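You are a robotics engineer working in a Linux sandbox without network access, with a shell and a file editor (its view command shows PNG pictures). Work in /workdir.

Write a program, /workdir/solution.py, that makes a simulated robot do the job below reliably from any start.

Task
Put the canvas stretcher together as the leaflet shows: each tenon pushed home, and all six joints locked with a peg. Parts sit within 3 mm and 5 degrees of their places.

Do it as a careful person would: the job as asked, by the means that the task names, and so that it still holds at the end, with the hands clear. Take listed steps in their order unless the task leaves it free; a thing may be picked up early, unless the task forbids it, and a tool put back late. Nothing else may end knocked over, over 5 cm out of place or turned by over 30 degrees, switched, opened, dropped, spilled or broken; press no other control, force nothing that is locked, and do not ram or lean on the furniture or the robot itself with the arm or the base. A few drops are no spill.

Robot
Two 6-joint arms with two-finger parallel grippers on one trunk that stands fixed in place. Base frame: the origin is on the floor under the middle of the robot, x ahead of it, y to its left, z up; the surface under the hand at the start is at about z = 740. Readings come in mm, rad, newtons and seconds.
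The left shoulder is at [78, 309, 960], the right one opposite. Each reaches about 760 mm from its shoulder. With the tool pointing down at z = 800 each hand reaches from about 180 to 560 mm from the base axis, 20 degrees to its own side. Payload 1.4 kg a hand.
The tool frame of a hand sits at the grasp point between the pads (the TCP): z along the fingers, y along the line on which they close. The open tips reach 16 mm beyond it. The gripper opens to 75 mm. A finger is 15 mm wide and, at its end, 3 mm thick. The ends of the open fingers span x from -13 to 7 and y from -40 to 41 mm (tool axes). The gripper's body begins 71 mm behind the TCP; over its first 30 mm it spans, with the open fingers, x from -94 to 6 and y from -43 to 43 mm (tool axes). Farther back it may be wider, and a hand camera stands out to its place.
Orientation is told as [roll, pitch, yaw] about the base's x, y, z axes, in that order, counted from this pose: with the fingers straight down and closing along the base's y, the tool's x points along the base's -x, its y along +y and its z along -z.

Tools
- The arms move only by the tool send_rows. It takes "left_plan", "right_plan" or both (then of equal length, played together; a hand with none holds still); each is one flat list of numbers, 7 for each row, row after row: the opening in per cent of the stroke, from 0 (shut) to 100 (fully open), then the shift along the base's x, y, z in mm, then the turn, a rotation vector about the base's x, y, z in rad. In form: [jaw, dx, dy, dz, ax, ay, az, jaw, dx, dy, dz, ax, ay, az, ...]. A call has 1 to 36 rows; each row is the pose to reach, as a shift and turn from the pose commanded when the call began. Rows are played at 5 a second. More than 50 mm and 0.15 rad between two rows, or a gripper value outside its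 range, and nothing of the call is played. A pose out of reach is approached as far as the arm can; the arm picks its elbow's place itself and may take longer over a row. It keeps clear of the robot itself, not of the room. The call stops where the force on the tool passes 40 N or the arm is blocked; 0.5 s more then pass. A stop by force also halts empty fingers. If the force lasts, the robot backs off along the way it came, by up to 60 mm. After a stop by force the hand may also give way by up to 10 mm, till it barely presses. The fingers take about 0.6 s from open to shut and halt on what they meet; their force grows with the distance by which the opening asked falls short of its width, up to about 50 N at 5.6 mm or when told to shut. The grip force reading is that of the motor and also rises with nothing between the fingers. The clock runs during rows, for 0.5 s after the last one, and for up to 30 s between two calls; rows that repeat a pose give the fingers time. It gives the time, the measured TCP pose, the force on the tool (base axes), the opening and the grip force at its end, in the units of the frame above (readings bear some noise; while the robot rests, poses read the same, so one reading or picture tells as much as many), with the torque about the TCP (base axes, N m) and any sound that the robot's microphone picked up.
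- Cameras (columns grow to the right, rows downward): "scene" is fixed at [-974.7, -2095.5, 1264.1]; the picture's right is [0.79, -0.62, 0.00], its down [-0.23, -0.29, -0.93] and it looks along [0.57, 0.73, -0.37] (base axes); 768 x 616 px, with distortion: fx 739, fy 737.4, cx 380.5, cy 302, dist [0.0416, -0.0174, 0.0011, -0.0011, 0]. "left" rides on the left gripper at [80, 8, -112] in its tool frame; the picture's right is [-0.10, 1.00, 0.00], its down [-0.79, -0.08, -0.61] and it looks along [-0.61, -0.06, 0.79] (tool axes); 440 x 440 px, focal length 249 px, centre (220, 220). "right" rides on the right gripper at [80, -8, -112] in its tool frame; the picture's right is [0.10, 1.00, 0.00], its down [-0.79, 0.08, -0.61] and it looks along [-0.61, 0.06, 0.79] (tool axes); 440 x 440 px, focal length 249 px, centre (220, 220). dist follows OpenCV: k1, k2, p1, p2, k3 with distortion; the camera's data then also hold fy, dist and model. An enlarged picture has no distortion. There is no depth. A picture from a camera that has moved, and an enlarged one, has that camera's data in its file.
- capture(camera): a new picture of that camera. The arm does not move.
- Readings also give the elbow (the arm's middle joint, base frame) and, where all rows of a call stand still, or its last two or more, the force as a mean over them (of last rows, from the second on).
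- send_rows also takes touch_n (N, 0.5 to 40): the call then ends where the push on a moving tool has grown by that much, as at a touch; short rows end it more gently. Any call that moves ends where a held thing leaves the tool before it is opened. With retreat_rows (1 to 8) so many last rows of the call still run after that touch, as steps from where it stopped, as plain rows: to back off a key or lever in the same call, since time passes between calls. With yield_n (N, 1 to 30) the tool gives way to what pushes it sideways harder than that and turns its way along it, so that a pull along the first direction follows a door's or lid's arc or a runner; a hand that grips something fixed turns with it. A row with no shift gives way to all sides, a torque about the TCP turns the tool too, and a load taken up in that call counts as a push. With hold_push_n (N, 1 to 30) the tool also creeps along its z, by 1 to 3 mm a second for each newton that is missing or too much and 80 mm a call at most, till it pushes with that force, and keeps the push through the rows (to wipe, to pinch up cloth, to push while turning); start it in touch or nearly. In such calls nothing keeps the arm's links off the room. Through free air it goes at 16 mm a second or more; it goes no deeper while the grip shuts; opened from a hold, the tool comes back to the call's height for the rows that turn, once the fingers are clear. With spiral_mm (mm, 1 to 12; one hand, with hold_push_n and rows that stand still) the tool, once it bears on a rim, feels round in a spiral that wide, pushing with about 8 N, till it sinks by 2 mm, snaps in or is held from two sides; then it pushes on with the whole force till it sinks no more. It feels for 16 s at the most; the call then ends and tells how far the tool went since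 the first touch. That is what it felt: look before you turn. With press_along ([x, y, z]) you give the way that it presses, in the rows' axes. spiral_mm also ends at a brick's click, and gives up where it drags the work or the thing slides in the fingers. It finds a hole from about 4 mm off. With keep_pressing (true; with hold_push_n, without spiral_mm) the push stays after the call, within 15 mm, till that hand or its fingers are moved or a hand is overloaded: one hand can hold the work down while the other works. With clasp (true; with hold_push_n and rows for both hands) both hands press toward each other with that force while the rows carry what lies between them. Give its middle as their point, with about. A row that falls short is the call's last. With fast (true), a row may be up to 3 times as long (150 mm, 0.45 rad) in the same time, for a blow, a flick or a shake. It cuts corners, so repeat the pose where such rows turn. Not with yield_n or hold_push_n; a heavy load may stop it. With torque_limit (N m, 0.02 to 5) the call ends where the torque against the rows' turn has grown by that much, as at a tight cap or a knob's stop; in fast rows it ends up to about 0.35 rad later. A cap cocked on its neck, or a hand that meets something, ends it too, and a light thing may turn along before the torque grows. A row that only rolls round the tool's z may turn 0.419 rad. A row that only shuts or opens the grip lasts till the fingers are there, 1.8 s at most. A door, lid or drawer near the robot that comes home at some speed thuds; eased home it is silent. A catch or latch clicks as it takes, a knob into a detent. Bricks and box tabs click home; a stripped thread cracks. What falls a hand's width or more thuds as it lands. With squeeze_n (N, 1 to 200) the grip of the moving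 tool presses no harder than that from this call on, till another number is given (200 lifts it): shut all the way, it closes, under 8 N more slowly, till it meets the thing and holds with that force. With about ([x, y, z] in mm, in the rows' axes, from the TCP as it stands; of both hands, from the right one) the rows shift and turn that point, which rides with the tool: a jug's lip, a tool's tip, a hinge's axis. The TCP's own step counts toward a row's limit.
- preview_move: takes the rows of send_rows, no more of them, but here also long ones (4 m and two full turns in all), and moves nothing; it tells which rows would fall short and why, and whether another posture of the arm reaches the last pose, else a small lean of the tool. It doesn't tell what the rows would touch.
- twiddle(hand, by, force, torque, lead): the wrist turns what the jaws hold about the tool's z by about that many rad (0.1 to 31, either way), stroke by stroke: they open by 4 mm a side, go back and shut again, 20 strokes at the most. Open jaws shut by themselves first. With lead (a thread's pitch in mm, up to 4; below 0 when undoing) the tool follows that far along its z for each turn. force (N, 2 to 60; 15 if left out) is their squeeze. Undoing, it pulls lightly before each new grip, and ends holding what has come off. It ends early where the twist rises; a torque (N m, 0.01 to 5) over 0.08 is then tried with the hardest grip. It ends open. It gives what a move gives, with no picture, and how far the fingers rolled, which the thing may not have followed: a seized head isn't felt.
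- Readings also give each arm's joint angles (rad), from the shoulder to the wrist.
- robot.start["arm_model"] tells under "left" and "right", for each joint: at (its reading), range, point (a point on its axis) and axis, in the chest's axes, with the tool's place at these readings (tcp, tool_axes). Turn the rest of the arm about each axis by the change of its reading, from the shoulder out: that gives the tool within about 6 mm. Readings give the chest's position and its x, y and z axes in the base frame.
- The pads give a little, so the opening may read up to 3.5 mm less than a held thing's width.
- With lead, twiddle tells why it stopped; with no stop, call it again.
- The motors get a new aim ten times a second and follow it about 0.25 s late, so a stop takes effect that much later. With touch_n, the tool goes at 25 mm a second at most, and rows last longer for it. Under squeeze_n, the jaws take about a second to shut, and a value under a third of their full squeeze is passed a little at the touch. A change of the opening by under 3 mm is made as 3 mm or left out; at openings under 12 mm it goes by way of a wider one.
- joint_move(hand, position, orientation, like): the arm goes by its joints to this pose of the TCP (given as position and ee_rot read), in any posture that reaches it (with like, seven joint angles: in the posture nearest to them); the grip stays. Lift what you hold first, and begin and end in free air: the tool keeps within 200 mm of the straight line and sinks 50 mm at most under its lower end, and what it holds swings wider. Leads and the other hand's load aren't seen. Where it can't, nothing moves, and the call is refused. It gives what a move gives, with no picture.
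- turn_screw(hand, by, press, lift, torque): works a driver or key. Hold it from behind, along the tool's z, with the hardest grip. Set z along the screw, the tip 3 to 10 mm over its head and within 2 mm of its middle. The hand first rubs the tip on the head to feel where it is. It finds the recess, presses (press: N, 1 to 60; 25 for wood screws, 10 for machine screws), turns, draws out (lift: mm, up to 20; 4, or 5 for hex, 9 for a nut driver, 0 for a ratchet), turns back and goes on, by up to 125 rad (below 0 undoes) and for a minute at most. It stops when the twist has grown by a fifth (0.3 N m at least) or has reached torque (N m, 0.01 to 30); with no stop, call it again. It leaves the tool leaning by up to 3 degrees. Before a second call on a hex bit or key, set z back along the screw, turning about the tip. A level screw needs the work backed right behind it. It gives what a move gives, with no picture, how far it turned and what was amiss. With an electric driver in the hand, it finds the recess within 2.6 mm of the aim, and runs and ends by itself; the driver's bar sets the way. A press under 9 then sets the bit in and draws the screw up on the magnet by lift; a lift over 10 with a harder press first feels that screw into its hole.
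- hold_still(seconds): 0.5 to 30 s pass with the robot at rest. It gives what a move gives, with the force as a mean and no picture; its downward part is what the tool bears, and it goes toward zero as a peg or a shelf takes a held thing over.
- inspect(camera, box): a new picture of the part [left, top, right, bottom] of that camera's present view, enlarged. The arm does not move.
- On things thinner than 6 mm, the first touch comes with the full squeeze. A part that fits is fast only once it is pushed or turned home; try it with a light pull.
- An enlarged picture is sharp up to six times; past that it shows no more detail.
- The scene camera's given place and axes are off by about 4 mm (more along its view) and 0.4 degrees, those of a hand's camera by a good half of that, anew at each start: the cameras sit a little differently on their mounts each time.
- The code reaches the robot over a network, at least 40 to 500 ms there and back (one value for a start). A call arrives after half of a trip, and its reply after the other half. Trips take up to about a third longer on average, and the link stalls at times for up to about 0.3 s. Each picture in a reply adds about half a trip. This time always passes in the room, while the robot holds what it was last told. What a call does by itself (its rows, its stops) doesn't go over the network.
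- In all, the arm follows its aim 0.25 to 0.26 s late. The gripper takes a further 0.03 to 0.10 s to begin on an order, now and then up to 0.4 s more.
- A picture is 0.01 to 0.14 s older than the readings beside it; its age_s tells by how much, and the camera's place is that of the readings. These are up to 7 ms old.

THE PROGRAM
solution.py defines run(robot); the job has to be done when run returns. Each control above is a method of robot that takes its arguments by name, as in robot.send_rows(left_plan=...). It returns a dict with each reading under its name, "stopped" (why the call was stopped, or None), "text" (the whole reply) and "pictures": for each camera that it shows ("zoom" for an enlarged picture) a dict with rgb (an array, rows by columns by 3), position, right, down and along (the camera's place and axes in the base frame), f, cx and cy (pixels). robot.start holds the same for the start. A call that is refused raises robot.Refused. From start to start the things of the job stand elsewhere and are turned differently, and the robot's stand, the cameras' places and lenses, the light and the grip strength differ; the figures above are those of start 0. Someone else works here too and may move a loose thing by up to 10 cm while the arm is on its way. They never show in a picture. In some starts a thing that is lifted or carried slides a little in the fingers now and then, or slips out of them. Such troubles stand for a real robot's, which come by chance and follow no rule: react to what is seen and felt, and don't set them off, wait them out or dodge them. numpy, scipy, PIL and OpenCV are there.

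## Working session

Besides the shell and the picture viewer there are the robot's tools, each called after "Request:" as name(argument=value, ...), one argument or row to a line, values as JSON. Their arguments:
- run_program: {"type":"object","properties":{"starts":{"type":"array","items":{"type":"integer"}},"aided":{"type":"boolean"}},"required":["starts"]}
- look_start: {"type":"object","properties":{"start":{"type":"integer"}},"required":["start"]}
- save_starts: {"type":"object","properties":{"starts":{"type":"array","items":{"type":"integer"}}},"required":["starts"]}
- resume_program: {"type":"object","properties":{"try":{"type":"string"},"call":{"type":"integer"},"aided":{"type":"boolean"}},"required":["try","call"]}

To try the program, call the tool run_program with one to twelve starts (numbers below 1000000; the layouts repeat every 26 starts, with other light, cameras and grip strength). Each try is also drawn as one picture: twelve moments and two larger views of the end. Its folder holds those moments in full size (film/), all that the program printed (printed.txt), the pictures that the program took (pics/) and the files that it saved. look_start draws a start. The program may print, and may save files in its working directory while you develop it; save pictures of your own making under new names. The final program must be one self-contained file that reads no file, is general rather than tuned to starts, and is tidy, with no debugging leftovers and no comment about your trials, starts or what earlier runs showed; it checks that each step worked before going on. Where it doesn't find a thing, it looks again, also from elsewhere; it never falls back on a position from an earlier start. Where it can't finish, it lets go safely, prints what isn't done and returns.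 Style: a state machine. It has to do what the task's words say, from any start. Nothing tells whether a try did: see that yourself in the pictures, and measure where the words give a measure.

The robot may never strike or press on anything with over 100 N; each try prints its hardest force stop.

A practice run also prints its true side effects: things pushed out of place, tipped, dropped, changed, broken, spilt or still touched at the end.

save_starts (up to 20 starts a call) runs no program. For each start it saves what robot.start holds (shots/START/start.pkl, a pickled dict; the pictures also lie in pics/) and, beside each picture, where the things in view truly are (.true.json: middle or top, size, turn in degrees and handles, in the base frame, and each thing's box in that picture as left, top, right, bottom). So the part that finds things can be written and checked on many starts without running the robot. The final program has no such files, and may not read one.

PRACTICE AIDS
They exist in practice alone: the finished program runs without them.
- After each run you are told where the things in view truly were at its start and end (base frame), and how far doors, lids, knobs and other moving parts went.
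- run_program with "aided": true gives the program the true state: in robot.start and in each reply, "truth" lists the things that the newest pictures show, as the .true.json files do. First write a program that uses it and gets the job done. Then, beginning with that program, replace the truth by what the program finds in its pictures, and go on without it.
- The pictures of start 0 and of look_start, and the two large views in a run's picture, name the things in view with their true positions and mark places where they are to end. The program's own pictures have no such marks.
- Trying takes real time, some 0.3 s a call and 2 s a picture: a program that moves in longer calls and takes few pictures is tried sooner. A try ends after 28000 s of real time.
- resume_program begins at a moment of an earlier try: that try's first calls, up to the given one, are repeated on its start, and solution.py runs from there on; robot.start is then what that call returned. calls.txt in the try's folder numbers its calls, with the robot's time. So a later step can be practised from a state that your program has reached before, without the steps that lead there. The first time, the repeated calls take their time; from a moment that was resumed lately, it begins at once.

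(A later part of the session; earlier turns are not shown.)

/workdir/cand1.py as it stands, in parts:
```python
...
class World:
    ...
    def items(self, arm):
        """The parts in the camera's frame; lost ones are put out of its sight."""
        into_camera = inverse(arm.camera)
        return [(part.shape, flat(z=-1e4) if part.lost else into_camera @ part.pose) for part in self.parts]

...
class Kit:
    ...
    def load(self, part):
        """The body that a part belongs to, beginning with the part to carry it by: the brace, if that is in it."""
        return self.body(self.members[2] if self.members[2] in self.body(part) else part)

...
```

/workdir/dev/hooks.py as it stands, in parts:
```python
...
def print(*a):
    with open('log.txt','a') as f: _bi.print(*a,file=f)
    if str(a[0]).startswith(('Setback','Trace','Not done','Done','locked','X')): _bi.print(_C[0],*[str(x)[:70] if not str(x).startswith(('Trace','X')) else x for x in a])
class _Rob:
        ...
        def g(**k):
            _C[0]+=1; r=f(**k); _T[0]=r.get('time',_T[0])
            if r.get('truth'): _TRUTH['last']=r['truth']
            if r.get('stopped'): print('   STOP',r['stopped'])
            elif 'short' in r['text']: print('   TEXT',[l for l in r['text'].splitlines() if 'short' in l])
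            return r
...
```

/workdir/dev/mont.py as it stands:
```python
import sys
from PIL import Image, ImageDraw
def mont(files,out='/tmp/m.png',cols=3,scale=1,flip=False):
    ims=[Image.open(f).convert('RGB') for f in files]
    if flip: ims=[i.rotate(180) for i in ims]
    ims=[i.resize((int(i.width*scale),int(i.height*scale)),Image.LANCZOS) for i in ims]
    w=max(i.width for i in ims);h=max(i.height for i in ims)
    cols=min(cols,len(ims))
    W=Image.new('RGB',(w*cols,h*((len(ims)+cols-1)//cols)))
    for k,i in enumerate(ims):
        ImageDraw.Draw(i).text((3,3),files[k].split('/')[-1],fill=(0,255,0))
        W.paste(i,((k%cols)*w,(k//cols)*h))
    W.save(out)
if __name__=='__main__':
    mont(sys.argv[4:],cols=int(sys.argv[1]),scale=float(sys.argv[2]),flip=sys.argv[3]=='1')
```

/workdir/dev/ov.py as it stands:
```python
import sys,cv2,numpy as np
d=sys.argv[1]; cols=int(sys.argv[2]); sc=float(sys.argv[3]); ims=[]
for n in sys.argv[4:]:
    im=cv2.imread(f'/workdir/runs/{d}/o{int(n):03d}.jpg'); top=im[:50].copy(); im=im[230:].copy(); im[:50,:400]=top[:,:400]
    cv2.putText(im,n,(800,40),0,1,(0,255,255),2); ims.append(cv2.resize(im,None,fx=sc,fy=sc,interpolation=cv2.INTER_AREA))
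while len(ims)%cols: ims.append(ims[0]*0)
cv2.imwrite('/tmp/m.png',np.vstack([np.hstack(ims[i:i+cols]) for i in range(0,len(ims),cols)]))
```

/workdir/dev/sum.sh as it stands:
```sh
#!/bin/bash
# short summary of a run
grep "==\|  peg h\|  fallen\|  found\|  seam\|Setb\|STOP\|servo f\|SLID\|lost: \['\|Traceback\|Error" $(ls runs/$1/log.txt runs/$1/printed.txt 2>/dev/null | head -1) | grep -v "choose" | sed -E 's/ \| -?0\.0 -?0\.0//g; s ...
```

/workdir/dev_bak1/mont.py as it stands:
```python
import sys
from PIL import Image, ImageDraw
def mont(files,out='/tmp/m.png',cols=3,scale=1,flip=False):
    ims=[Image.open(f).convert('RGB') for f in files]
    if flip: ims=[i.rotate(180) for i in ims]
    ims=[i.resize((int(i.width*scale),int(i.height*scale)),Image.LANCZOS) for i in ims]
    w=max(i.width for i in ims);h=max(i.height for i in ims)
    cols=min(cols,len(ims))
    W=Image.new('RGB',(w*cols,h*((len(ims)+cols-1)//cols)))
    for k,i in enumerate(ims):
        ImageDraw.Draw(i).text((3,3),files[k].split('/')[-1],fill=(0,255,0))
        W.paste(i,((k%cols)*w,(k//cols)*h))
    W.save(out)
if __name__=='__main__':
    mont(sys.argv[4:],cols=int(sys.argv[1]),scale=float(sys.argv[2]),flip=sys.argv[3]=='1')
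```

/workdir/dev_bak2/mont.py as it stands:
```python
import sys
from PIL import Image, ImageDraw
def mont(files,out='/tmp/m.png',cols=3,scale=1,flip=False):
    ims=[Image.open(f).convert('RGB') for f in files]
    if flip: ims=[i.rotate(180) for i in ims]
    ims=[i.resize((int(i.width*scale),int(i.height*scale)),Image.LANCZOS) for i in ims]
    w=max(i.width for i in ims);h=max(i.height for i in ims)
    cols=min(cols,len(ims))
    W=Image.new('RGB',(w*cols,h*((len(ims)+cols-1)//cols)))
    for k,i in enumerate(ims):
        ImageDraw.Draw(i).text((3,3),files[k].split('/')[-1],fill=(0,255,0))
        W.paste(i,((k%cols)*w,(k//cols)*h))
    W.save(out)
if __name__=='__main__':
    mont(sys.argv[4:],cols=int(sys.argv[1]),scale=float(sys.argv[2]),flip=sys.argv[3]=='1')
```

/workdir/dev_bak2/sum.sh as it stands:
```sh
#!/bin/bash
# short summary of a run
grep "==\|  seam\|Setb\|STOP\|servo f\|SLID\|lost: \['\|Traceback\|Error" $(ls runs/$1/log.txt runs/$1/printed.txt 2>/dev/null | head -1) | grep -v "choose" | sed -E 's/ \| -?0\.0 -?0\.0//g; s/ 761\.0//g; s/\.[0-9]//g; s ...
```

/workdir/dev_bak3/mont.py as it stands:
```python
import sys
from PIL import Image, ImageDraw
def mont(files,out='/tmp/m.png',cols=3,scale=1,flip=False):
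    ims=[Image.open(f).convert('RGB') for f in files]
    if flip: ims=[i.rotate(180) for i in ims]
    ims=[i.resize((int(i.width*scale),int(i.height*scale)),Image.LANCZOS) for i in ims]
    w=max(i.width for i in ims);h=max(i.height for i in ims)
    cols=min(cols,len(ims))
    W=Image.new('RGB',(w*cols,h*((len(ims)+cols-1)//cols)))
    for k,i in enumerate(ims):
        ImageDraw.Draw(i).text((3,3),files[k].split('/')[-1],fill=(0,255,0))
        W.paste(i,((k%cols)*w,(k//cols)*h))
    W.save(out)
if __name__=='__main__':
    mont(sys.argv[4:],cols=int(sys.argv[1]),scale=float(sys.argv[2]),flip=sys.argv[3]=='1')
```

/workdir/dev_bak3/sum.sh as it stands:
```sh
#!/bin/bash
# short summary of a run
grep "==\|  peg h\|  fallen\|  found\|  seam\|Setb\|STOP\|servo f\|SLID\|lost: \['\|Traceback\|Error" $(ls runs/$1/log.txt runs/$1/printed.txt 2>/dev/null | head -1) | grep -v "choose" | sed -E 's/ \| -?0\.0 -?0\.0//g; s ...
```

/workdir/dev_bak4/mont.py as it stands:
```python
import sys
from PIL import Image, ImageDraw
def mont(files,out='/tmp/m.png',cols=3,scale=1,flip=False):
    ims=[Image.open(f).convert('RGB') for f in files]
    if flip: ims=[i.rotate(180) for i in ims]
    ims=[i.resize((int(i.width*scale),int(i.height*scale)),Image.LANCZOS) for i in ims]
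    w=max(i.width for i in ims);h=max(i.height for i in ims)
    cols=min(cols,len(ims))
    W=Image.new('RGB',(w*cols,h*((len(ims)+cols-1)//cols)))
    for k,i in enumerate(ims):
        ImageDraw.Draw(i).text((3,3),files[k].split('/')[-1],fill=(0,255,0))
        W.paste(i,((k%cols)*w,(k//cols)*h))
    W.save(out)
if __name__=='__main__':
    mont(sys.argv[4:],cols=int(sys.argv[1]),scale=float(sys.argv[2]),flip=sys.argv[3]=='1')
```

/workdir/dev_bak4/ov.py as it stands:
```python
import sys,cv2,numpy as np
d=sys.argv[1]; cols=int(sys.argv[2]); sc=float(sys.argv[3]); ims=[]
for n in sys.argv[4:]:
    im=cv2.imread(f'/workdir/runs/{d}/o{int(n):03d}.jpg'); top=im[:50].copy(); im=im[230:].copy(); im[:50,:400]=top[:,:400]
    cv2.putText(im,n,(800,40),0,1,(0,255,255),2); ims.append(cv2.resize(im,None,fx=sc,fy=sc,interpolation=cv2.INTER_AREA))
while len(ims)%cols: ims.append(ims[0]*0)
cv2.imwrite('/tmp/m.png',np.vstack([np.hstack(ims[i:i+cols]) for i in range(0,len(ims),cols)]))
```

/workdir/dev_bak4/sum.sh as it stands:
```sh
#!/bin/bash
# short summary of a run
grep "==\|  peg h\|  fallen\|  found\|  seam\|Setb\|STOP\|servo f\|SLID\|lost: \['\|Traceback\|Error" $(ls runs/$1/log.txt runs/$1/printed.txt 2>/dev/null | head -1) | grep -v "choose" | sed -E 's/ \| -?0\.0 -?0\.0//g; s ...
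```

Request:
run_program(
  starts=[6234,12460],
  aided=true,
)

```text
start 6234: the program ran to its end; ended at 2468 s after 888 calls; force stops 0; side effects: none; picture: runs/039_start6234/film.png
truly, at the start (base frame, mm): long stretcher bar middle [443.0, 48.0, 761.0], turned -92.0 degrees; long stretcher bar middle [565.0, 300.0, 761.0], turned 178.0 degrees; short stretcher bar middle [551.0, -180.0, 761.0], turned -92.0 degrees; short stretcher bar middle [548.0, -265.0, 761.0], turned -92.0 degrees; narrow cross brace middle [568.0, 390.0, 761.0], turned -92.0 degrees; locking peg middle [421.0, -341.0, 768.0], turned -92.0 degrees; locking peg middle [471.0, -343.0, 768.0], turned -92.0 degrees; locking peg middle [521.0, -344.0, 768.0], turned -92.0 degrees; locking peg middle [571.0, -346.0, 768.0], turned -92.0 degrees; locking peg middle [621.0, -347.0, 768.0], turned -92.0 degrees; locking peg middle [671.0, -349.0, 768.0], turned -92.0 degrees
truly, at the end (base frame, mm): long stretcher bar middle [606.0, 159.0, 761.0], turned 81.0 degrees; long stretcher bar middle [430.0, 3.0, 761.0], turned -92.0 degrees; short stretcher bar middle [519.0, 45.0, 761.0], turned -1.0 degrees; short stretcher bar middle [573.0, -129.0, 761.0], turned -91.0 degrees; narrow cross brace middle [568.0, 390.0, 761.0], turned -92.0 degrees; locking peg middle [421.0, -341.0, 768.0], turned -92.0 degrees; locking peg middle [471.0, -343.0, 768.0], turned -92.0 degrees; locking peg middle [521.0, -344.0, 768.0], turned -92.0 degrees; locking peg middle [571.0, -346.0, 768.0], turned -92.0 degrees; locking peg middle [621.0, -347.0, 768.0], turned -92.0 degrees; locking peg middle [671.0, -349.0, 768.0], turned -92.0 degrees
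146 Setback: the long bar is not where it was
177 Setback: the long bar is not where it was
196 Setback: the long bar is not where it was
295 Setback: the short bar is not where it was
332 Setback: the long bar is not where it was
465 Setback: the short bar is not where it was
480 Setback: the short bar is not where it was
510 Setback: the short bar is not where it was
834 Setback: not found: long bar, short bar
886 Setback: not found: long bar
888 Not done: 6 joints have no peg pressed home, and 6 of them are not kno

start 12460: the program ran to its end; ended at 1345 s after 651 calls; force stops 0; side effects: none; picture: runs/039_start12460/film.png
truly, at the start (base frame, mm): long stretcher bar middle [453.0, 56.0, 761.0], turned -92.0 degrees; long stretcher bar middle [579.0, 306.0, 761.0], turned 178.0 degrees; short stretcher bar middle [559.0, -174.0, 761.0], turned -92.0 degrees; short stretcher bar middle [555.0, -258.0, 761.0], turned -92.0 degrees; narrow cross brace middle [583.0, 396.0, 761.0], turned -92.0 degrees; locking peg middle [427.0, -333.0, 768.0], turned -92.0 degrees; locking peg middle [477.0, -335.0, 768.0], turned -92.0 degrees; locking peg middle [527.0, -337.0, 768.0], turned -92.0 degrees; locking peg middle [577.0, -339.0, 768.0], turned -92.0 degrees; locking peg middle [627.0, -342.0, 768.0], turned -92.0 degrees; locking peg middle [677.0, -344.0, 768.0], turned -92.0 degrees; stretcher work board middle [568.0, 51.0, 755.0], turned -92.0 degrees
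truly, at the end (base frame, mm): long stretcher bar middle [638.0, -8.0, 761.0], turned 88.0 degrees; long stretcher bar middle [437.0, -4.0, 761.0], turned -92.0 degrees; short stretcher bar middle [532.0, -136.0, 761.0], turned -91.0 degrees; short stretcher bar middle [542.0, 124.0, 761.0], turned 89.0 degrees; narrow cross brace middle [537.0, -6.0, 761.0], turned 89.0 degrees; locking peg middle [630.0, -137.0, 768.0], turned 119.0 degrees; locking peg middle [635.0, -8.0, 768.0], turned 77.0 degrees; locking peg middle [434.0, -134.0, 768.0], turned -93.0 degrees; locking peg middle [640.0, 122.0, 768.0], turned 77.0 degrees
19 Setback: the short bar is not where it was
651 Done: all six joints are closed and locked.
```

```bash
cd /workdir && awk '/== call 0 /,/== call 200 /' runs/039_start6234/log.txt | cut -c1-170 | sed -E 's/ +/ /g; s/<_tk2//; s/ F \[.*//' | head -120
```

```text
== call 0 t 0 survey
 1 R search<survey 
 found bd0 [540.0 47.1 752.0 | 0.0 0.0 0.1] 174 0.78
 2 R search<survey 
 found s3 [543.8 -182.3 761.0 | 0.0 0.0 -1.8] 111 0.98
 3 R search<survey 
 found L1 [435.6 47.2 761.0 | 0.0 0.0 -91.9] 168 0.93
 found L2 [428.1 301.5 761.0 | 0.0 0.0 -179.4] 46 0.99
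 4 L search<survey L2:104/0.82(20/0.6)
 found br5 [569.9 384.1 761.0 | 0.0 0.0 177.8] 72 0.95
 5 L search<survey 
 6 L search<survey 
 found s4 [542.9 -270.8 761.0 | 0.0 -0.0 -2.2] 41 0.99
== call 14 t 53 choose
== call 14 t 53 lay L1[441.9 43.6 761.0 | 0.0 -0.0 -92.5] [428.9 -1.4 761.0 | 0.0 0.0 -92.5]
== call 14 t 53 move L1+0[441.9 43.6 761.0 | 0.0 -0.0 -92.5] left hold [-0.0 0.0 10.5 | 180.0 22.0 180.0] -> [428.9 -1.4 761.0 | 0.0 0.0 -92.5]
 take L1 left [-0.0 0.0 10.5 | 180.0 22.0 180.0]
 7 L take<carry<move L1:114/0.99(22/1.0)
 8 L take L1:122/0.99(23/1.0)
 9 L take L1:125/0.99(24/0.9)
 10 L take<carry<move L1:100/0.99(24/0.9)
 gap 39.6 in hand [0.1 -0.3 10.9 | -179.7 21.9 -179.8]
 11 L check_hold<_c<carry<move L1:55/0.94(24/1.0)
 12 L check_hold<_c<carry<move L1:53/0.95(20/1.0)
 13 L set_down<move L1:56/0.97(24/1.0)
 14 L set_down<move L1:116/0.99(21/1.0)
== call 33 t 89 choose
== call 33 t 89 lay s3[547.0 -186.1 761.0 | 0.0 -0.0 -2.7] [579.1 121.9 761.0 | 0.0 0.0 -2.6]
== call 33 t 89 move s3+0[547.0 -186.1 761.0 | 0.0 -0.0 -2.7] right hold [0.0 0.0 10.5 | 180.0 28.0 180.0] -> [516.3 -0.3 761.0 | -0.0 -0.0 87.3]
 take s3 right [0.0 0.0 10.5 | 180.0 28.0 180.0]
 15 R take<carry<move s3:92/1.00(14/1.0)
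 16 R take bd0:35/0.79(26/0.7) s3:118/0.99(14/0.9)
 17 R take bd0:27/0.71(19/0.6) s3:114/0.98(15/0.8)
 18 R take<carry<move bd0:28/0.68(20/0.6) s3:93/0.98(15/0.9) s4:74/0.95(6/0.6)
 gap 39.2 in hand [0.9 1.6 12.5 | 179.9 28.0 179.8]
 19 R check_hold<_c<carry<move s3:77/0.99(5/0.8)
 20 R check_hold<_c<carry<move L2:34/0.59(6/0.0) s3:87/0.92(5/0.4)
 21 R set_down<move L1:58/0.83(11/0.6) s3:95/0.98(15/0.9)
 22 R set_down<move L1:62/0.84(11/0.5) L2:42/0.73(4/0.0) s3:93/0.92(14/0.6)
== call 53 t 133 choose
== call 53 t 133 lay s3[518.5 0.6 761.0 | 0.0 0.0 87.4] [579.5 121.6 761.0 | 0.0 -0.0 -2.7]
== call 53 t 133 move s3+0[518.5 0.6 761.0 | 0.0 0.0 87.4] left hold [0.0 0.0 10.5 | 180.0 34.0 -0.0] -> [579.5 121.6 761.0 | -0.0 0.0 177.3]
 take s3 left [0.0 0.0 10.5 | 180.0 34.0 -0.0]
 23 L take<carry<move s3:88/1.00(14/1.0)
 24 L take s3:111/0.91(12/1.0) s4:36/0.90(5/0.4)
 25 L take bd0:19/0.80(5/0.6) s3:115/0.95(26/0.8)
 26 L take bd0:19/0.75(5/0.5) s3:118/0.95(30/0.8)
 27 L take<carry<move s3:103/0.89(31/0.6)
 gap 39.2 in hand [0.5 0.4 9.7 | 179.8 33.9 -0.3]
 SORTED OUT, lost: []
 28 L check_hold<_c<carry<move s3:87/0.86(16/0.3) s4:20/0.60(8/0.6)
 29 L check_hold<_c<carry<move s3:82/0.98(15/0.9)
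 30 L set_down<move bd0:16/0.37(16/0.4) s3:82/0.96(15/0.9)
 31 L set_down<move s3:90/1.00(14/1.0)
== call 75 t 181 choose
== call 75 t 181 fit s3[577.4 120.7 761.0 | 0.0 0.0 177.2] L1[431.0 -3.2 761.0 | -0.0 0.0 -92.7] 0
 take s3 left [55.0 -0.0 10.5 | 180.0 16.0 -0.0]
 32 L take<join<fit L2:35/0.76(17/0.5) s3:119/1.00(31/1.0)
 33 L take L2:12/0.59(4/0.0) s3:122/0.95(34/0.8)
 34 L take s3:108/0.91(25/0.6)
 35 L take<join<fit s3:87/0.88(30/0.7)
 gap 39.6 in hand [53.9 0.5 13.6 | -179.9 16.2 -0.1]
 36 R holding_down<__enter__<join<fit L1:89/0.83(10/0.7) L2:20/0.45(3/0.0)
 37 R holding_down<__enter__ L1:90/1.00(13/1.0) L2:18/0.45(3/0.0)
 38 R watch<join<fit L1:88/1.00(12/1.0) L2:17/0.48(3/0.0) s3:60/0.98(8/1.0) rel [-131.6 139.8 -0.2 | -0.6 0.0 -89.9]
 39 L watch<join<fit L1:85/0.98(39/1.0) s3:89/0.89(30/0.7) rel [-131.6 139.5 -0.2 | -0.5 0.1 -89.9]
 40 R watch<join L1:87/1.00(12/1.0) L2:15/0.42(3/0.0) s3:59/0.98(7/0.9) rel [-129.6 138.7 0.2 | 0.1 -0.0 -90.0]
 41 L watch<join L1:85/0.91(38/1.0) s3:88/0.88(30/0.7) rel [-130.2 138.9 0.1 | 0.1 0.0 -90.1]
 42 R watch<slide<join<fit L1:88/0.99(12/1.0) L2:8/0.02(3/0.0) s3:53/0.93(2/1.0) rel [-130.0 116.9 -0.5 | -0.6 0.1 -90.1]
 43 L watch<slide<join<fit L1:126/0.99(41/1.0) L2:8/0.60(3/0.0) s3:45/0.99(1/0.7) rel [-129.1 117.1 -0.3 | -0.6 0.1 -90.3]
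 44 R watch<slide<join<fit L1:88/1.00(12/1.0) L2:10/0.12(3/0.0) s3:59/0.95(6/1.0) rel [-129.7 97.5 -0.3 | -0.6 0.5 -90.2]
 45 L watch<slide<join<fit L1:125/0.94(35/1.0) L2:14/0.61(5/0.0) s3:21/0.97(0/0.0) rel [-129.9 98.8 -0.3 | -0.6 0.3 -90.0]
== call 109 t 250 check_seam L1[431.3 -3.7 761.0 | -0.0 0.0 -93.0] 0
 46 L measure_seam<_m<check_seam L1:129/0.98(35/1.0) L2:46/0.83(15/0.5) s3:62/1.00(11/1.0) rel [-129.4 100.0 0.0 | 0.0 0.0 -90.1]
 47 L measure_seam<_m<check_seam L1:92/0.98(50/1.0) s3:64/1.00(0/0.0) rel [-129.8 100.1 0.0 | 0.0 0.0 -90.1]
 seam 0.0 believed 0.1
== call 113 t 258 choose L1[431.5 -3.6 761.0 | -0.0 0.0 -93.0] gaps 0.1 - - pegs - - -
== call 113 t 258 lay s4[543.6 -274.5 761.0 | -0.0 0.0 -3.0] [568.5 -140.9 761.0 | 0.0 0.0 -3.0]
== call 113 t 258 move s4+0[543.6 -274.5 761.0 | -0.0 0.0 -3.0] right hold [-0.0 0.0 10.5 | 180.0 22.0 180.0] -> [568.5 -140.9 761.0 | 0.0 0.0 -3.0]
 take s4 right [-0.0 0.0 10.5 | 180.0 22.0 180.0]
 48 R take<carry<move s4:97/1.00(14/1.0)
 49 R take s4:113/1.00(15/1.0)
 50 R take bd0:38/0.87(10/0.5) s4:123/0.97(15/0.9)
 51 R take<carry<move bd0:45/0.86(9/0.4) s4:98/0.97(15/0.9)
 gap 39.2 in hand [-0.4 1.5 10.8 | 179.9 21.9 179.8]
 52 R check_hold<_c<carry<move s4:80/0.97(6/0.6)
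 53 R check_hold<_c<carry<move s4:80/0.93(6/0.8)
 54 R set_down<move bd0:23/0.72(22/0.7) s4:82/0.97(6/0.8)
 55 R set_down<move s4:99/1.00(15/1.0)
== call 133 t 297 choose L1[431.0 -3.9 761.0 | -0.0 0.0 -93.1] gaps 0.1 - - pegs - - -
== call 133 t 297 fit s4[570.5 -142.2 761.0 | 0.0 0.0 -2.9] L1[431.0 -3.9 761.0 | -0.0 0.0 -93.1] 2
 take s4 right [-55.0 0.0 10.5 | 180.0 16.0 180.0]
 56 R take<join<fit L1:49/0.59(1/1.0) s4:121/0.98(31/0.9)
 57 R take L1:54/0.59(4/1.0) s4:119/0.93(29/0.7)
 SORTED OUT, lost: ['L1']
 58 R take s4:108/0.91(25/0.6)
 59 R take<join<fit s4:82/0.87(25/0.6)
 gap 39.6 in hand [-54.4 1.5 11.9 | -179.9 16.3 -179.9]
 60 L holding_down<__enter__<join<fit 
Setback: the long bar is not where it was
== call 146 t 326 recover
== call 149 t 331 choose L1[431.5 -3.8 761.0 | -0.0 0.0 -93.0] gaps -0.3 - - pegs - - -
== call 149 t 331 seek L1+0[431.5 -3.8 761.0 | -0.0 0.0 -93.0]
 SORTED OUT, lost: ['L1', 's3']
 61 R search<seek L2:27/0.79(9/0.5)
 62 L search<seek 
 SORTED OUT, lost: ['L1', 'L2', 's3']
 63 R search<seek br5:20/0.72(2/0.7)
 found L1 [430.8 -4.6 761.0 | 0.0 0.0 -92.9] 121 0.92
== call 158 t 368 choose L1[430.8 -4.6 761.0 | 0.0 0.0 -92.9] gaps 0.2 - - pegs - - -
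== call 158 t 368 seek L2+0[442.9 294.5 761.0 | -0.0 -0.0 177.2]
 64 L search<seek 
 found L2 [573.9 288.7 761.0 | 0.0 0.0 176.9] 79 0.97
== call 161 t 380 choose L1[431.5 -3.7 761.0 | -0.0 0.0 -93.0] gaps -0.3 - - pegs - - -
== call 161 t 380 seek s3+0[537.9 119.9 761.0 | 0.0 -0.0 176.9]
 65 L search<seek 
 found s3 [538.3 120.4 761.0 | 0.0 0.0 176.8] 79 1.00
== call 163 t 387 choose L1[431.8 -3.8 761.0 | 0.0 0.0 -93.1] gaps -0.4 - - pegs - - -
== call 163 t 387 fit s4[570.1 -142.1 761.0 | 0.0 -0.0 -2.7] L1[431.8 -3.8 761.0 | 0.0 0.0 -93.1] 2
 take s4 right [-55.0 0.0 10.5 | 180.0 16.0 180.0]
```

```bash
cd /workdir && python3 dev/ov.py 039_start6234 3 0.55 3 56 57 58 61 63; cat dev/dbg.py | head -50
```

```text
np.set_printoptions(precision=2, suppress=True, linewidth=170)
_N=[0]; ALWAYS=[]
def draw(pic,world,sc=2):
    ed=world.edges
    im=cv2.resize(pic.rgb,None,fx=sc,fy=sc,interpolation=cv2.INTER_CUBIC).copy()
    col=[(0,255,0),(0,0,255),(255,255,0),(0,255,255),(255,0,255)]
    for uv,t,ok,m,n in zip(ed.pixels,ed.sort,world.good,ed.miss,ed.normal):
        p=((uv-m*n+.5)*sc-.5).round().astype(int); c=col[t] if ok else (255,0,0)
        cv2.circle(im,tuple(map(int,p)),1,c,-1)
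    return np.ascontiguousarray(im[::-1,::-1])
def pname(world,p):
    return {'board':'bd','long bar':'L','short bar':'s','brace':'br','peg':'p'}[p.kind]+str(world.parts.index(p))
def sights(world):
    out=[]
    for p in world.parts:
        a,b=world.sight([p]); c,d=world.sight([p],world.edges.across)
        if a>8 and (b<0.8 or (c>5 and d<0.6) or p in ALWAYS): out.append('%s:%d/%.2f(%d/%.1f)'%(pname(world,p),a,b,c,d))
    return ' '.join(out)
def dump(pic,world,tag='',folder='.'):
    im=draw(pic,world); _N[0]+=1
    cv2.putText(im,tag,(5,40),0,0.8,(0,255,0),2)
    cv2.imwrite(folder+'/o%03d.jpg'%_N[0],im[...,::-1],[1,85])
    print('  pic',_N[0],tag,sights(world))
def show(T):
    if T[2,0]>0.97: return '[%.1f %.1f %.1f ^ %.1f %.1f]'%(*T[:3,3],*np.degrees(T[:2,0]))
    return '[%.1f %.1f %.1f | %.1f %.1f %.1f]'%(*T[:3,3],*Rotation.from_matrix(T[:3,:3]).as_euler('xyz',degrees=True))
```

View /tmp/m.png

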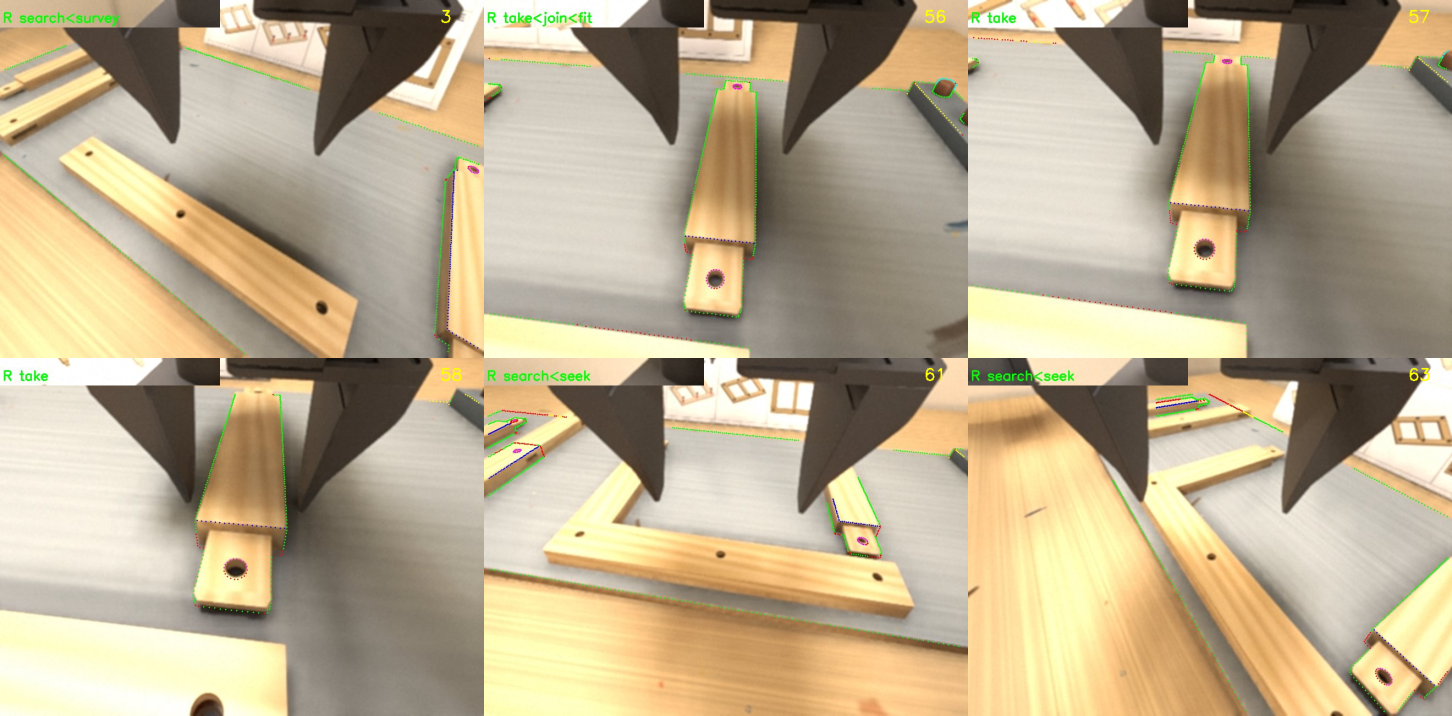

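```bash
cd /workdir && ls runs/039_start6234/pics | grep png | awk -F_ '$1>=134 && $1<=160' | tr '\n' ' '; python3 - <<'E'
import numpy as np, glob
from PIL import Image
fs=[f for f in sorted(glob.glob('/workdir/runs/039_start6234/pics/*.png')) if 134<=int(f.split('/')[-1][:3])<=160]
for f in fs[:3]:
    a=np.array(Image.open(f).convert('RGB'))[::-1,::-1]
    print(f[-14:])
    for x in (40,150,300):
        print(x,[tuple(a[y,x]) and '%d,%d,%d'%tuple(a[y,x]) for y in range(335,440,8)])
E
python3 - <<'E'
import numpy as np, glob
from PIL import Image
for r in sorted(glob.glob('/workdir/runs/038_*'))+sorted(glob.glob('/workdir/runs/035_*')):
    out=[]
    for side in ('left','right'):
        fs=sorted(glob.glob(r+'/pics/*_%s.png'%side))[::4]
        c=[];g=[]
        for f in fs:
            a=np.array(Image.open(f).convert('RGB'))[:290].astype(int)
            m=(a[...,0]>=250); c.append(m.mean())
            if m.sum()>500: g.append(np.percentile(a[m][:,2],[50,90]))
        out.append('%s clip %.2f/%.2f B %s'%(side[0],np.mean(c),np.max(c),np.round(np.percentile(g,90,axis=0)) if g else None))
    print(r.split('/')[-1],*out)
E
```

```text
139_left.png 140_zoom.png 143_right.png 146_right.png 148_right.png 150_right.png 152_right.png 154_right.png 157_right.png s/139_left.png
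40 ['130,126,122', '125,122,116', '137,134,129', '134,129,125', '135,132,125', '136,132,128', '133,129,122', '131,127,122', '131,128,122', '127,122,118', '124,121,115', '122,119,112', '120,117,110', '116,113,107']
150 ['100,94,78', '102,94,81', '104,95,83', '97,91,79', '104,96,83', '102,95,83', '99,91,79', '99,92,80', '105,97,87', '104,98,87', '104,97,84', '101,96,84', '100,95,85', '99,93,82']
300 ['199,159,112', '189,149,97', '208,171,122', '210,173,122', '210,172,121', '213,182,131', '162,124,80', '157,120,78', '115,109,103', '131,125,118', '142,136,128', '149,143,134', '135,97,60', '136,107,75']
s/140_zoom.png
40 ['82,76,64', '83,77,65', '85,77,67', '83,76,64', '79,73,62', '83,75,65', '82,79,67', '81,73,63', '80,75,64', '82,77,65', '84,77,66', '81,75,65', '84,78,68', '80,75,67']
150 ['145,113,72', '138,105,65', '135,103,61', '134,100,59', '139,105,63', '144,111,70', '148,117,75', '150,118,77', '148,118,77', '148,116,75', '150,120,78', '122,87,51', '118,84,48', '130,96,57']
300 ['159,124,80', '158,123,80', '164,128,85', '166,130,89', '174,139,97', '171,137,96', '175,140,98', '177,145,101', '179,146,103', '134,98,61', '126,91,53', '134,99,63', '131,98,61', '124,91,56']
/143_right.png
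40 ['211,206,192', '209,203,191', '211,204,192', '208,202,191', '208,203,190', '215,209,196', '205,201,187', '207,201,187', '206,199,187', '208,203,190', '208,202,190', '209,204,192', '206,201,188', '208,202,191']
150 ['195,189,179', '194,187,178', '192,187,177', '187,183,171', '193,187,176', '185,179,168', '189,184,173', '187,180,169', '186,179,168', '186,180,169', '190,182,171', '188,181,170', '187,181,168', '185,179,169']
300 ['108,101,86', '115,107,94', '119,111,97', '123,115,101', '132,124,109', '135,127,114', '139,132,118', '140,133,121', '149,142,129', '154,146,132', '153,145,132', '158,152,139', '153,145,132', '152,144,131']
038_start1024 l clip 0.00/0.00 B None r clip 0.06/0.16 B [226. 246.]
038_start10374 l clip 0.02/0.09 B [172. 222.] r clip 0.06/0.21 B [200. 221.]
038_start11417 l clip 0.00/0.00 B None r clip 0.00/0.00 B None
038_start12460 l clip 0.02/0.08 B [167. 213.] r clip 0.01/0.08 B [218. 224.]
038_start2066 l clip 0.15/0.27 B [184. 241.] r clip 0.00/0.00 B None
038_start3108 l clip 0.00/0.06 B [160. 172.] r clip 0.02/0.11 B [172. 213.]
038_start4150 l clip 0.09/0.23 B [158. 229.] r clip 0.01/0.05 B [205. 209.]
038_start5192 l clip 0.00/0.00 B None r clip 0.10/0.25 B [220. 242.]
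038_start6234 l clip 0.00/0.00 B None r clip 0.24/0.44 B [203. 250.]
038_start7276 l clip 0.00/0.01 B [157. 162.] r clip 0.00/0.01 B [143. 150.]
038_start8317 l clip 0.01/0.10 B [161. 188.] r clip 0.00/0.01 B [164. 169.]
038_start9359 l clip 0.00/0.00 B None r clip 0.01/0.15 B [176. 228.]
035_start1 l clip 0.02/0.11 B [240. 250.] r clip 0.04/0.19 B [243. 254.]
035_start2 l clip 0.02/0.10 B [155. 202.] r clip 0.05/0.16 B [195. 206.]
035_start4 l clip 0.01/0.08 B [221. 239.] r clip 0.02/0.10 B [195. 218.]
035_start5 l clip 0.02/0.14 B [148. 206.] r clip 0.00/0.00 B None
035_start7 l clip 0.00/0.06 B [164. 201.] r clip 0.04/0.14 B [193. 205.]
035_start9 l clip 0.02/0.09 B [200. 217.] r clip 0.00/0.01 B [212. 220.]
```

```bash
cd /workdir && python3 - <<'E'
import numpy as np, glob
from PIL import Image
fs=sorted(glob.glob('/workdir/runs/039_start6234/pics/*_right.png'))
print([f[-13:-10] for f in fs if 135<int(f[-13:-10])<175])
import sys; sys.path.insert(0,'dev')
from mont import mont
mont([f for f in fs if 135<int(f[-13:-10])<175][:10],cols=5,scale=0.6,flip=True)
for n,(x,ys) in {'146':(150,range(385,440,6)),'148':(150,range(345,440,8)),'150':(150,range(300,440,12))}.items():
    a=np.array(Image.open('/workdir/runs/039_start6234/pics/%s_right.png'%n).convert('RGB'))[::-1,::-1]
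    print(n,['%d,%d,%d'%tuple(a[y,x]) for y in ys])
E
```

```text
['143', '146', '148', '150', '152', '154', '157', '162', '164', '167', '169', '171']
146 ['167,158,148', '182,168,148', '239,213,168', '255,247,182', '255,248,181', '255,246,178', '254,245,178', '255,247,178', '198,149,92', '190,142,90']
148 ['254,243,167', '253,242,165', '255,248,171', '254,250,176', '255,255,191', '197,146,88', '171,129,84', '180,142,93', '255,242,178', '255,253,185', '255,254,186', '255,254,187']
150 ['183,177,166', '176,169,159', '196,179,159', '255,247,174', '252,237,161', '254,241,165', '255,247,176', '192,140,84', '151,111,69', '255,226,167', '255,250,184', '254,251,183']
```

View /tmp/m.png

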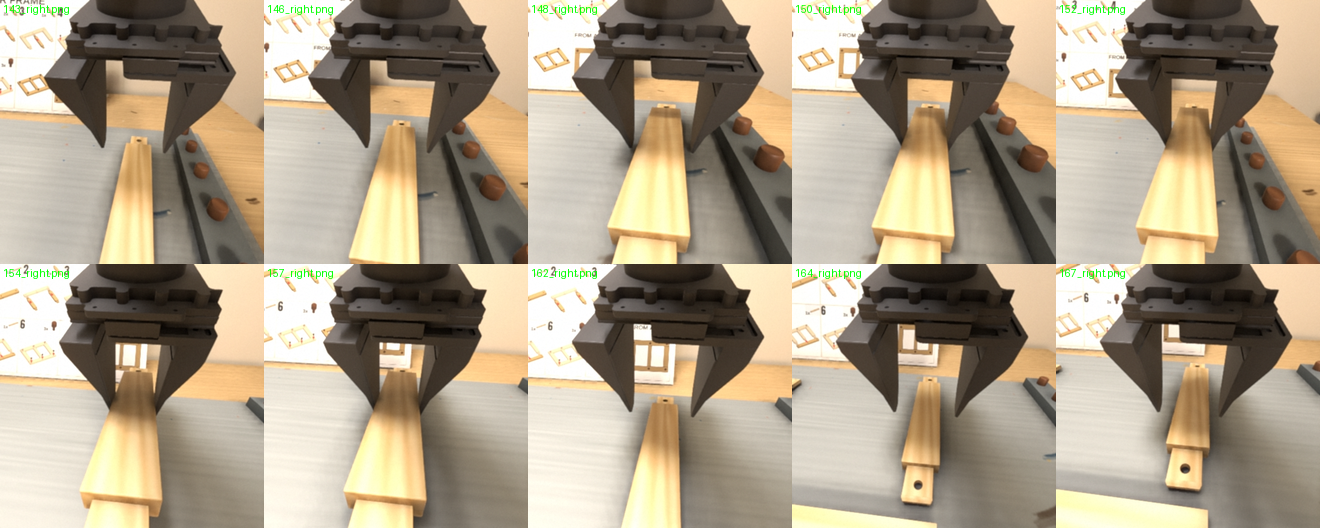

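```bash
cd /workdir && dev/sum.sh 039_start6234 125 | awk '/^163 t/,0' | head -105
```

```text
163 t 387 fit s4[570 -142 -2] L1[431 -3 -93] 2
   SORTED OUT, lost: ['L1']
Setback: the long bar is not where it was
177 t 424 recover
180 t 428 seek L1+0[431 -4 -93]
     found L1 [431 -2 -93] 182 06
183 t 438 fit s4[569 -142 -2] L1[431 -2 -93] 2
   SORTED OUT, lost: ['L1']
Setback: the long bar is not where it was
196 t 471 recover
199 t 475 seek L1+0[431 -2 -93]
   SORTED OUT, lost: ['L1', 's3']
     fallen L1 25 [426 -3 767 | 1 2 -91] 054
208 t 508 seek s3+0[539 119 176]
     found s3 [538 119 176] 90 05
211 t 523 rescue L1+1[426 -3 767 | 1 2 -91]
211 t 523 move L1+1[426 -3 767 | 1 2 -91] left o-43 t22 f180 -> [517 -5 -3]
230 t 564 rescue s3+1[396 102 755 | 0 -1 -93]
230 t 564 drag s3+1[396 102 755 | 0 -1 -93] [274 -18  0.  ]
238 t 584 seek L1+0[533 -4 763 | 1 0 -3]
     found L1 [519 -4 -3] 96 10
240 t 589 seek s3+0[411 103 -94]
   SORTED OUT, lost: ['s3']
     fallen s3 25 [396 107 767 | -1 -3 -98] 065
246 t 611 rescue s3+1[396 107 767 | -1 -3 -98]
246 t 611 move s3+1[396 107 767 | -1 -3 -98] right o45 t22 f-0 -> [477 -3 176]
268 t 665 lay L1[372 -128 758 | 0 0 -92] [431 -1 -93]
268 t 665 move L1+1[372 -128 758 | 0 0 -92] left o-44 t22 f180 -> [431 -1 -93]
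290 t 711 fit s4[568 -143 -3] L1[432 -1 -93] 2
   SORTED OUT, lost: ['L1']
   SORTED OUT, lost: ['L1', 's4']
Setback: the short bar is not where it was
295 t 728 recover
296 t 730 seek L1+0[432 -2 -93]
     found L1 [433 0 -93] 188 06
     found s4 [557 -195 -0] 47 04
298 t 733 lay s4[557 -195 -0] [570 -137 -3]
298 t 733 move s4+0[557 -195 -0] right o0 t22 f180 -> [570 -137 -3]
317 t 771 fit s4[570 -139 -3] L1[432 -1 -93] 2
   SORTED OUT, lost: ['L1']
Setback: the long bar is not where it was
332 t 805 recover
335 t 809 seek L1+0[432 -0 -93]
     fallen L1 25 [427 -1 768 | 2 2 -91] 067
344 t 838 rescue L1+1[427 -1 768 | 2 2 -91]
344 t 838 move L1+1[427 -1 768 | 2 2 -91] left o-43 t22 f180 -> [517 -5 -3]
364 t 889 rescue s3+1[395 104 754 | 1 -1 -94]
364 t 889 move s3+1[395 104 754 | 1 -1 -94] left o51 t40 f180 -> [474 -43 -3]
385 t 934 lay L1[580 81 760 | 1 1 86] [431 -1 -93]
385 t 934 drag L1+1[580 81 760 | 1 1 86] [157 -02  0.  ]
   SORTED OUT, lost: ['L1']
393 t 954 seek L1+0[586 81 86]
     found L1 [592 81 85] 173 09
395 t 958 seek s3+0[476 -39 755 | 1 -1 -4]
     found s3 [476 -40 -3] 91 09
397 t 964 lay L1[591 81 85] [430 -1 -93]
397 t 964 drag L1+1[591 81 85] [-155   14   0.  ]
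405 t 987 seek L1+0[583 82 85]
     found L1 [577 84 88] 197 09
407 t 991 seek s3+0[468 -39 -3]
     fallen s3 25 [443 -38 762 | 1 -1 -3] 038
     fallen s3 45 [471 -41 766 | 1 -3 -4] 027
414 t 1019 rescue s3+1[471 -41 766 | 1 -3 -4]
414 t 1019 move s3+1[471 -41 766 | 1 -3 -4] right o47 t22 f180 -> [476 -2 -33]
433 t 1067 rescue L1+1[636 51 755 | 1 0 57]
433 t 1067 drag L1+1[636 51 755 | 1 0 57] [-23   153   0.  ]
442 t 1096 seek L1+0[627 57 57]
   SORTED OUT, lost: ['L1', 's3', 'br5']
     fallen L1 25 [651 89 761 | -0 0 57] 055
449 t 1116 seek s3+0[475 3 762 | 0 -1 -33]
     fallen s3 25 [476 2 761 | 0 -0 -33] 082
457 t 1150 seek br5+0[579 374 177]
     found br5 [580 375 176] 101 09
460 t 1166 lay L2[574 286 176] [430 -1 -93]
460 t 1166 move s3+0[476 2 761 | 0 -0 -33] right o-0 t34 f180 -> [518 33 86]
   SORTED OUT, lost: ['s3']
Setback: the short bar is not where it was
465 t 1182 recover
466 t 1185 seek s3+0[482 -1 763 | 0 -0 -33]
     fallen s3 25 [476 2 763 | 0 -1 -33] 097
474 t 1210 rescue s3+0[476 2 763 | 0 -1 -33]
474 t 1210 move s3+0[476 2 763 | 0 -1 -33] right o0 t22 f180 -> [476 -4 56]
   SORTED OUT, lost: ['s3']
Setback: the short bar is not where it was
480 t 1233 recover
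481 t 1236 seek s3+0[478 1 763 | 0 -2 -33]
     fallen s3 25 [477 3 764 | 3 -1 -33] 049
489 t 1263 rescue s3+0[477 3 764 | 3 -1 -33]
489 t 1263 move s3+0[477 3 764 | 3 -1 -33] right o0 t22 f180 -> [475 -3 56]
   SORTED OUT, lost: ['L1', 'L2']
     SLID s3 [ 09 -02  15] [ 07  08 -01] 39
   SORTED OUT, lost: ['L1', 'L2']
   SORTED OUT, lost: ['L1', 'L2']
   SORTED OUT, lost: ['L1', 'L2', 's3']
Setback: the short bar is not where it was
510 t 1316 recover
510 t 1316 seek s3+0[479 2 57]
     found L1 [421 151 149] 80 08
     fallen s3 25 [475 0 766 | -1 -3 60] 011
     fallen s3 45 [475 -0 766 | 0 -3 60] 069
518 t 1350 seek L2+0[573 286 176]
     found L2 [573 309 176] 98 05
521 t 1373 rescue s3+1[475 -0 766 | 0 -3 60]
521 t 1373 move s3+1[475 -0 766 | 0 -3 60] right o53 t28 f180 -> [476 -3 -3]
547 t 1430 lay L1[581 124 758 | 0 -0 87] [429 -2 -93]
```

```bash
cd /workdir && cat runs/039_start6234/pics/164_right.json | head -c 600; echo; cat > dev/bright.py <<'E'
import numpy as np, glob, json, sys, cv2
def stats(f):
    d=json.load(open(f[:-4]+'.json')); d=d.get('camera',d) if isinstance(d.get('camera'),dict) else d
    a=cv2.imread(f)[...,::-1].astype(float)
    g=np.stack(np.meshgrid(np.arange(450,670,6.),np.arange(-280,380,6.),[755.]),-1).reshape(-1,3)-d['position']
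    z=g@d['along']; u=(g@d['right']/z*d['f']+d['cx']); v=(g@d['down']/z*d['f']+d['cy'])
    ok=(z>50)&(u>0)&(u<439)&(v>0)&(v<285)&(-g[:,2]>0.4*np.linalg.norm(g,axis=1))
    p=a[v[ok].astype(int),u[ok].astype(int)]
    return p
for r in sys.argv[1:]:
    out=[]
    for side in ('left','right'):
        P=np.vstack([stats(f) for f in sorted(glob.glob(r+'/pics/*_%s.png'%side))[::2]])
        w=np.log((P[:,0]+14)/(P[:,2]+14))
        b=P[(w<0.2)&(P[:,0]>70)&(P[:,0]<250)]; wd=P[(w>0.3)&(P[:,0]>110)&(P[:,0]<240)]; c=P[P[:,0]>=250]
        out.append('%s board R %s B/R %.2f | wood G/B %.2f R/B %.2f | clipB %s'%(side[0],np.percentile(b[:,0],[50,99.5]).round().astype(int),np.median(b[:,2]/b[:,0]),np.median(wd[:,1]/wd[:,2]),np.median(wd[:,0]/wd[:,2]),np.percentile(c[:,2],[50,99]).round().astype(int) if len(c)>50 else '-'))
    print(r.split('_')[-1],*out,sep='  ')
E
python3 dev/bright.py runs/038_* runs/035_*
```

```text
{"position": [411.7, -135.7, 917.1], "right": [-0.0759, 0.9971, -0.0051], "down": [0.5687, 0.0475, 0.8212], "along": [0.8191, 0.0595, -0.5706], "f": 249.1, "cx": 220.0, "cy": 220.0, "age_s": 0.029}
start1024  l board R [128 167] B/R 0.97 | wood G/B 1.49 R/B 1.81 | clipB -  r board R [168 211] B/R 0.92 | wood G/B 1.54 R/B 1.96 | clipB [157 187]
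start10374  l board R [155 198] B/R 0.94 | wood G/B 1.55 R/B 1.93 | clipB [159 192]  r board R [164 198] B/R 0.88 | wood G/B 1.61 R/B 2.08 | clipB [151 181]
start11417  l board R [144 169] B/R 0.93 | wood G/B 1.49 R/B 1.82 | clipB -  r board R [135 165] B/R 0.97 | wood G/B 1.45 R/B 1.72 | clipB -
start12460  l board R [152 186] B/R 0.93 | wood G/B 1.51 R/B 1.87 | clipB [153 172]  r board R [150 184] B/R 0.93 | wood G/B 1.53 R/B 1.91 | clipB [155 175]
start2066  l board R [201 243] B/R 0.91 | wood G/B 1.61 R/B 2.07 | clipB [177 228]  r board R [154 197] B/R 0.92 | wood G/B 1.53 R/B 1.86 | clipB [177 191]
start3108  l board R [149 182] B/R 0.87 | wood G/B 1.52 R/B 1.95 | clipB -  r board R [157 191] B/R 0.89 | wood G/B 1.52 R/B 1.94 | clipB [164 186]
start4150  l board R [164 212] B/R 0.89 | wood G/B 1.60 R/B 2.03 | clipB [149 181]  r board R [143 180] B/R 0.88 | wood G/B 1.65 R/B 2.06 | clipB [146 165]
start5192  l board R [141 167] B/R 0.86 | wood G/B 1.55 R/B 2.01 | clipB -  r board R [176 216] B/R 0.89 | wood G/B 1.62 R/B 2.07 | clipB [154 191]
start6234  l board R [140 170] B/R 0.93 | wood G/B 1.44 R/B 1.77 | clipB -  r board R [208 248] B/R 0.91 | wood G/B 1.56 R/B 2.03 | clipB [189 240]
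start7276  l board R [127 165] B/R 0.88 | wood G/B 1.56 R/B 1.93 | clipB -  r board R [141 170] B/R 0.89 | wood G/B 1.56 R/B 1.93 | clipB -
start8317  l board R [155 189] B/R 0.89 | wood G/B 1.56 R/B 1.93 | clipB [156 178]  r board R [152 182] B/R 0.93 | wood G/B 1.47 R/B 1.80 | clipB [170 179]
start9359  l board R [145 178] B/R 0.94 | wood G/B 1.49 R/B 1.82 | clipB -  r board R [158 192] B/R 0.92 | wood G/B 1.52 R/B 1.88 | clipB [165 198]
start1  l board R [159 199] B/R 1.02 | wood G/B 1.43 R/B 1.68 | clipB [182 222]  r board R [166 210] B/R 1.03 | wood G/B 1.44 R/B 1.70 | clipB [184 221]
start2  l board R [165 194] B/R 0.84 | wood G/B 1.64 R/B 2.14 | clipB [147 182]  r board R [177 213] B/R 0.81 | wood G/B 1.71 R/B 2.33 | clipB [142 175]
start4  l board R [149 191] B/R 0.91 | wood G/B 1.55 R/B 1.93 | clipB [155 192]  r board R [154 191] B/R 0.89 | wood G/B 1.57 R/B 1.96 | clipB [154 183]
start5  l board R [153 194] B/R 0.85 | wood G/B 1.63 R/B 2.09 | clipB [141 180]  r board R [135 164] B/R 0.89 | wood G/B 1.56 R/B 1.91 | clipB -
start7  l board R [145 181] B/R 0.92 | wood G/B 1.52 R/B 1.88 | clipB [159 184]  r board R [162 202] B/R 0.85 | wood G/B 1.60 R/B 2.12 | clipB [141 168]
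start9  l board R [163 197] B/R 0.86 | wood G/B 1.60 R/B 2.10 | clipB [152 182]  r board R [154 190] B/R 0.85 | wood G/B 1.56 R/B 2.04 | clipB [154 178]
```

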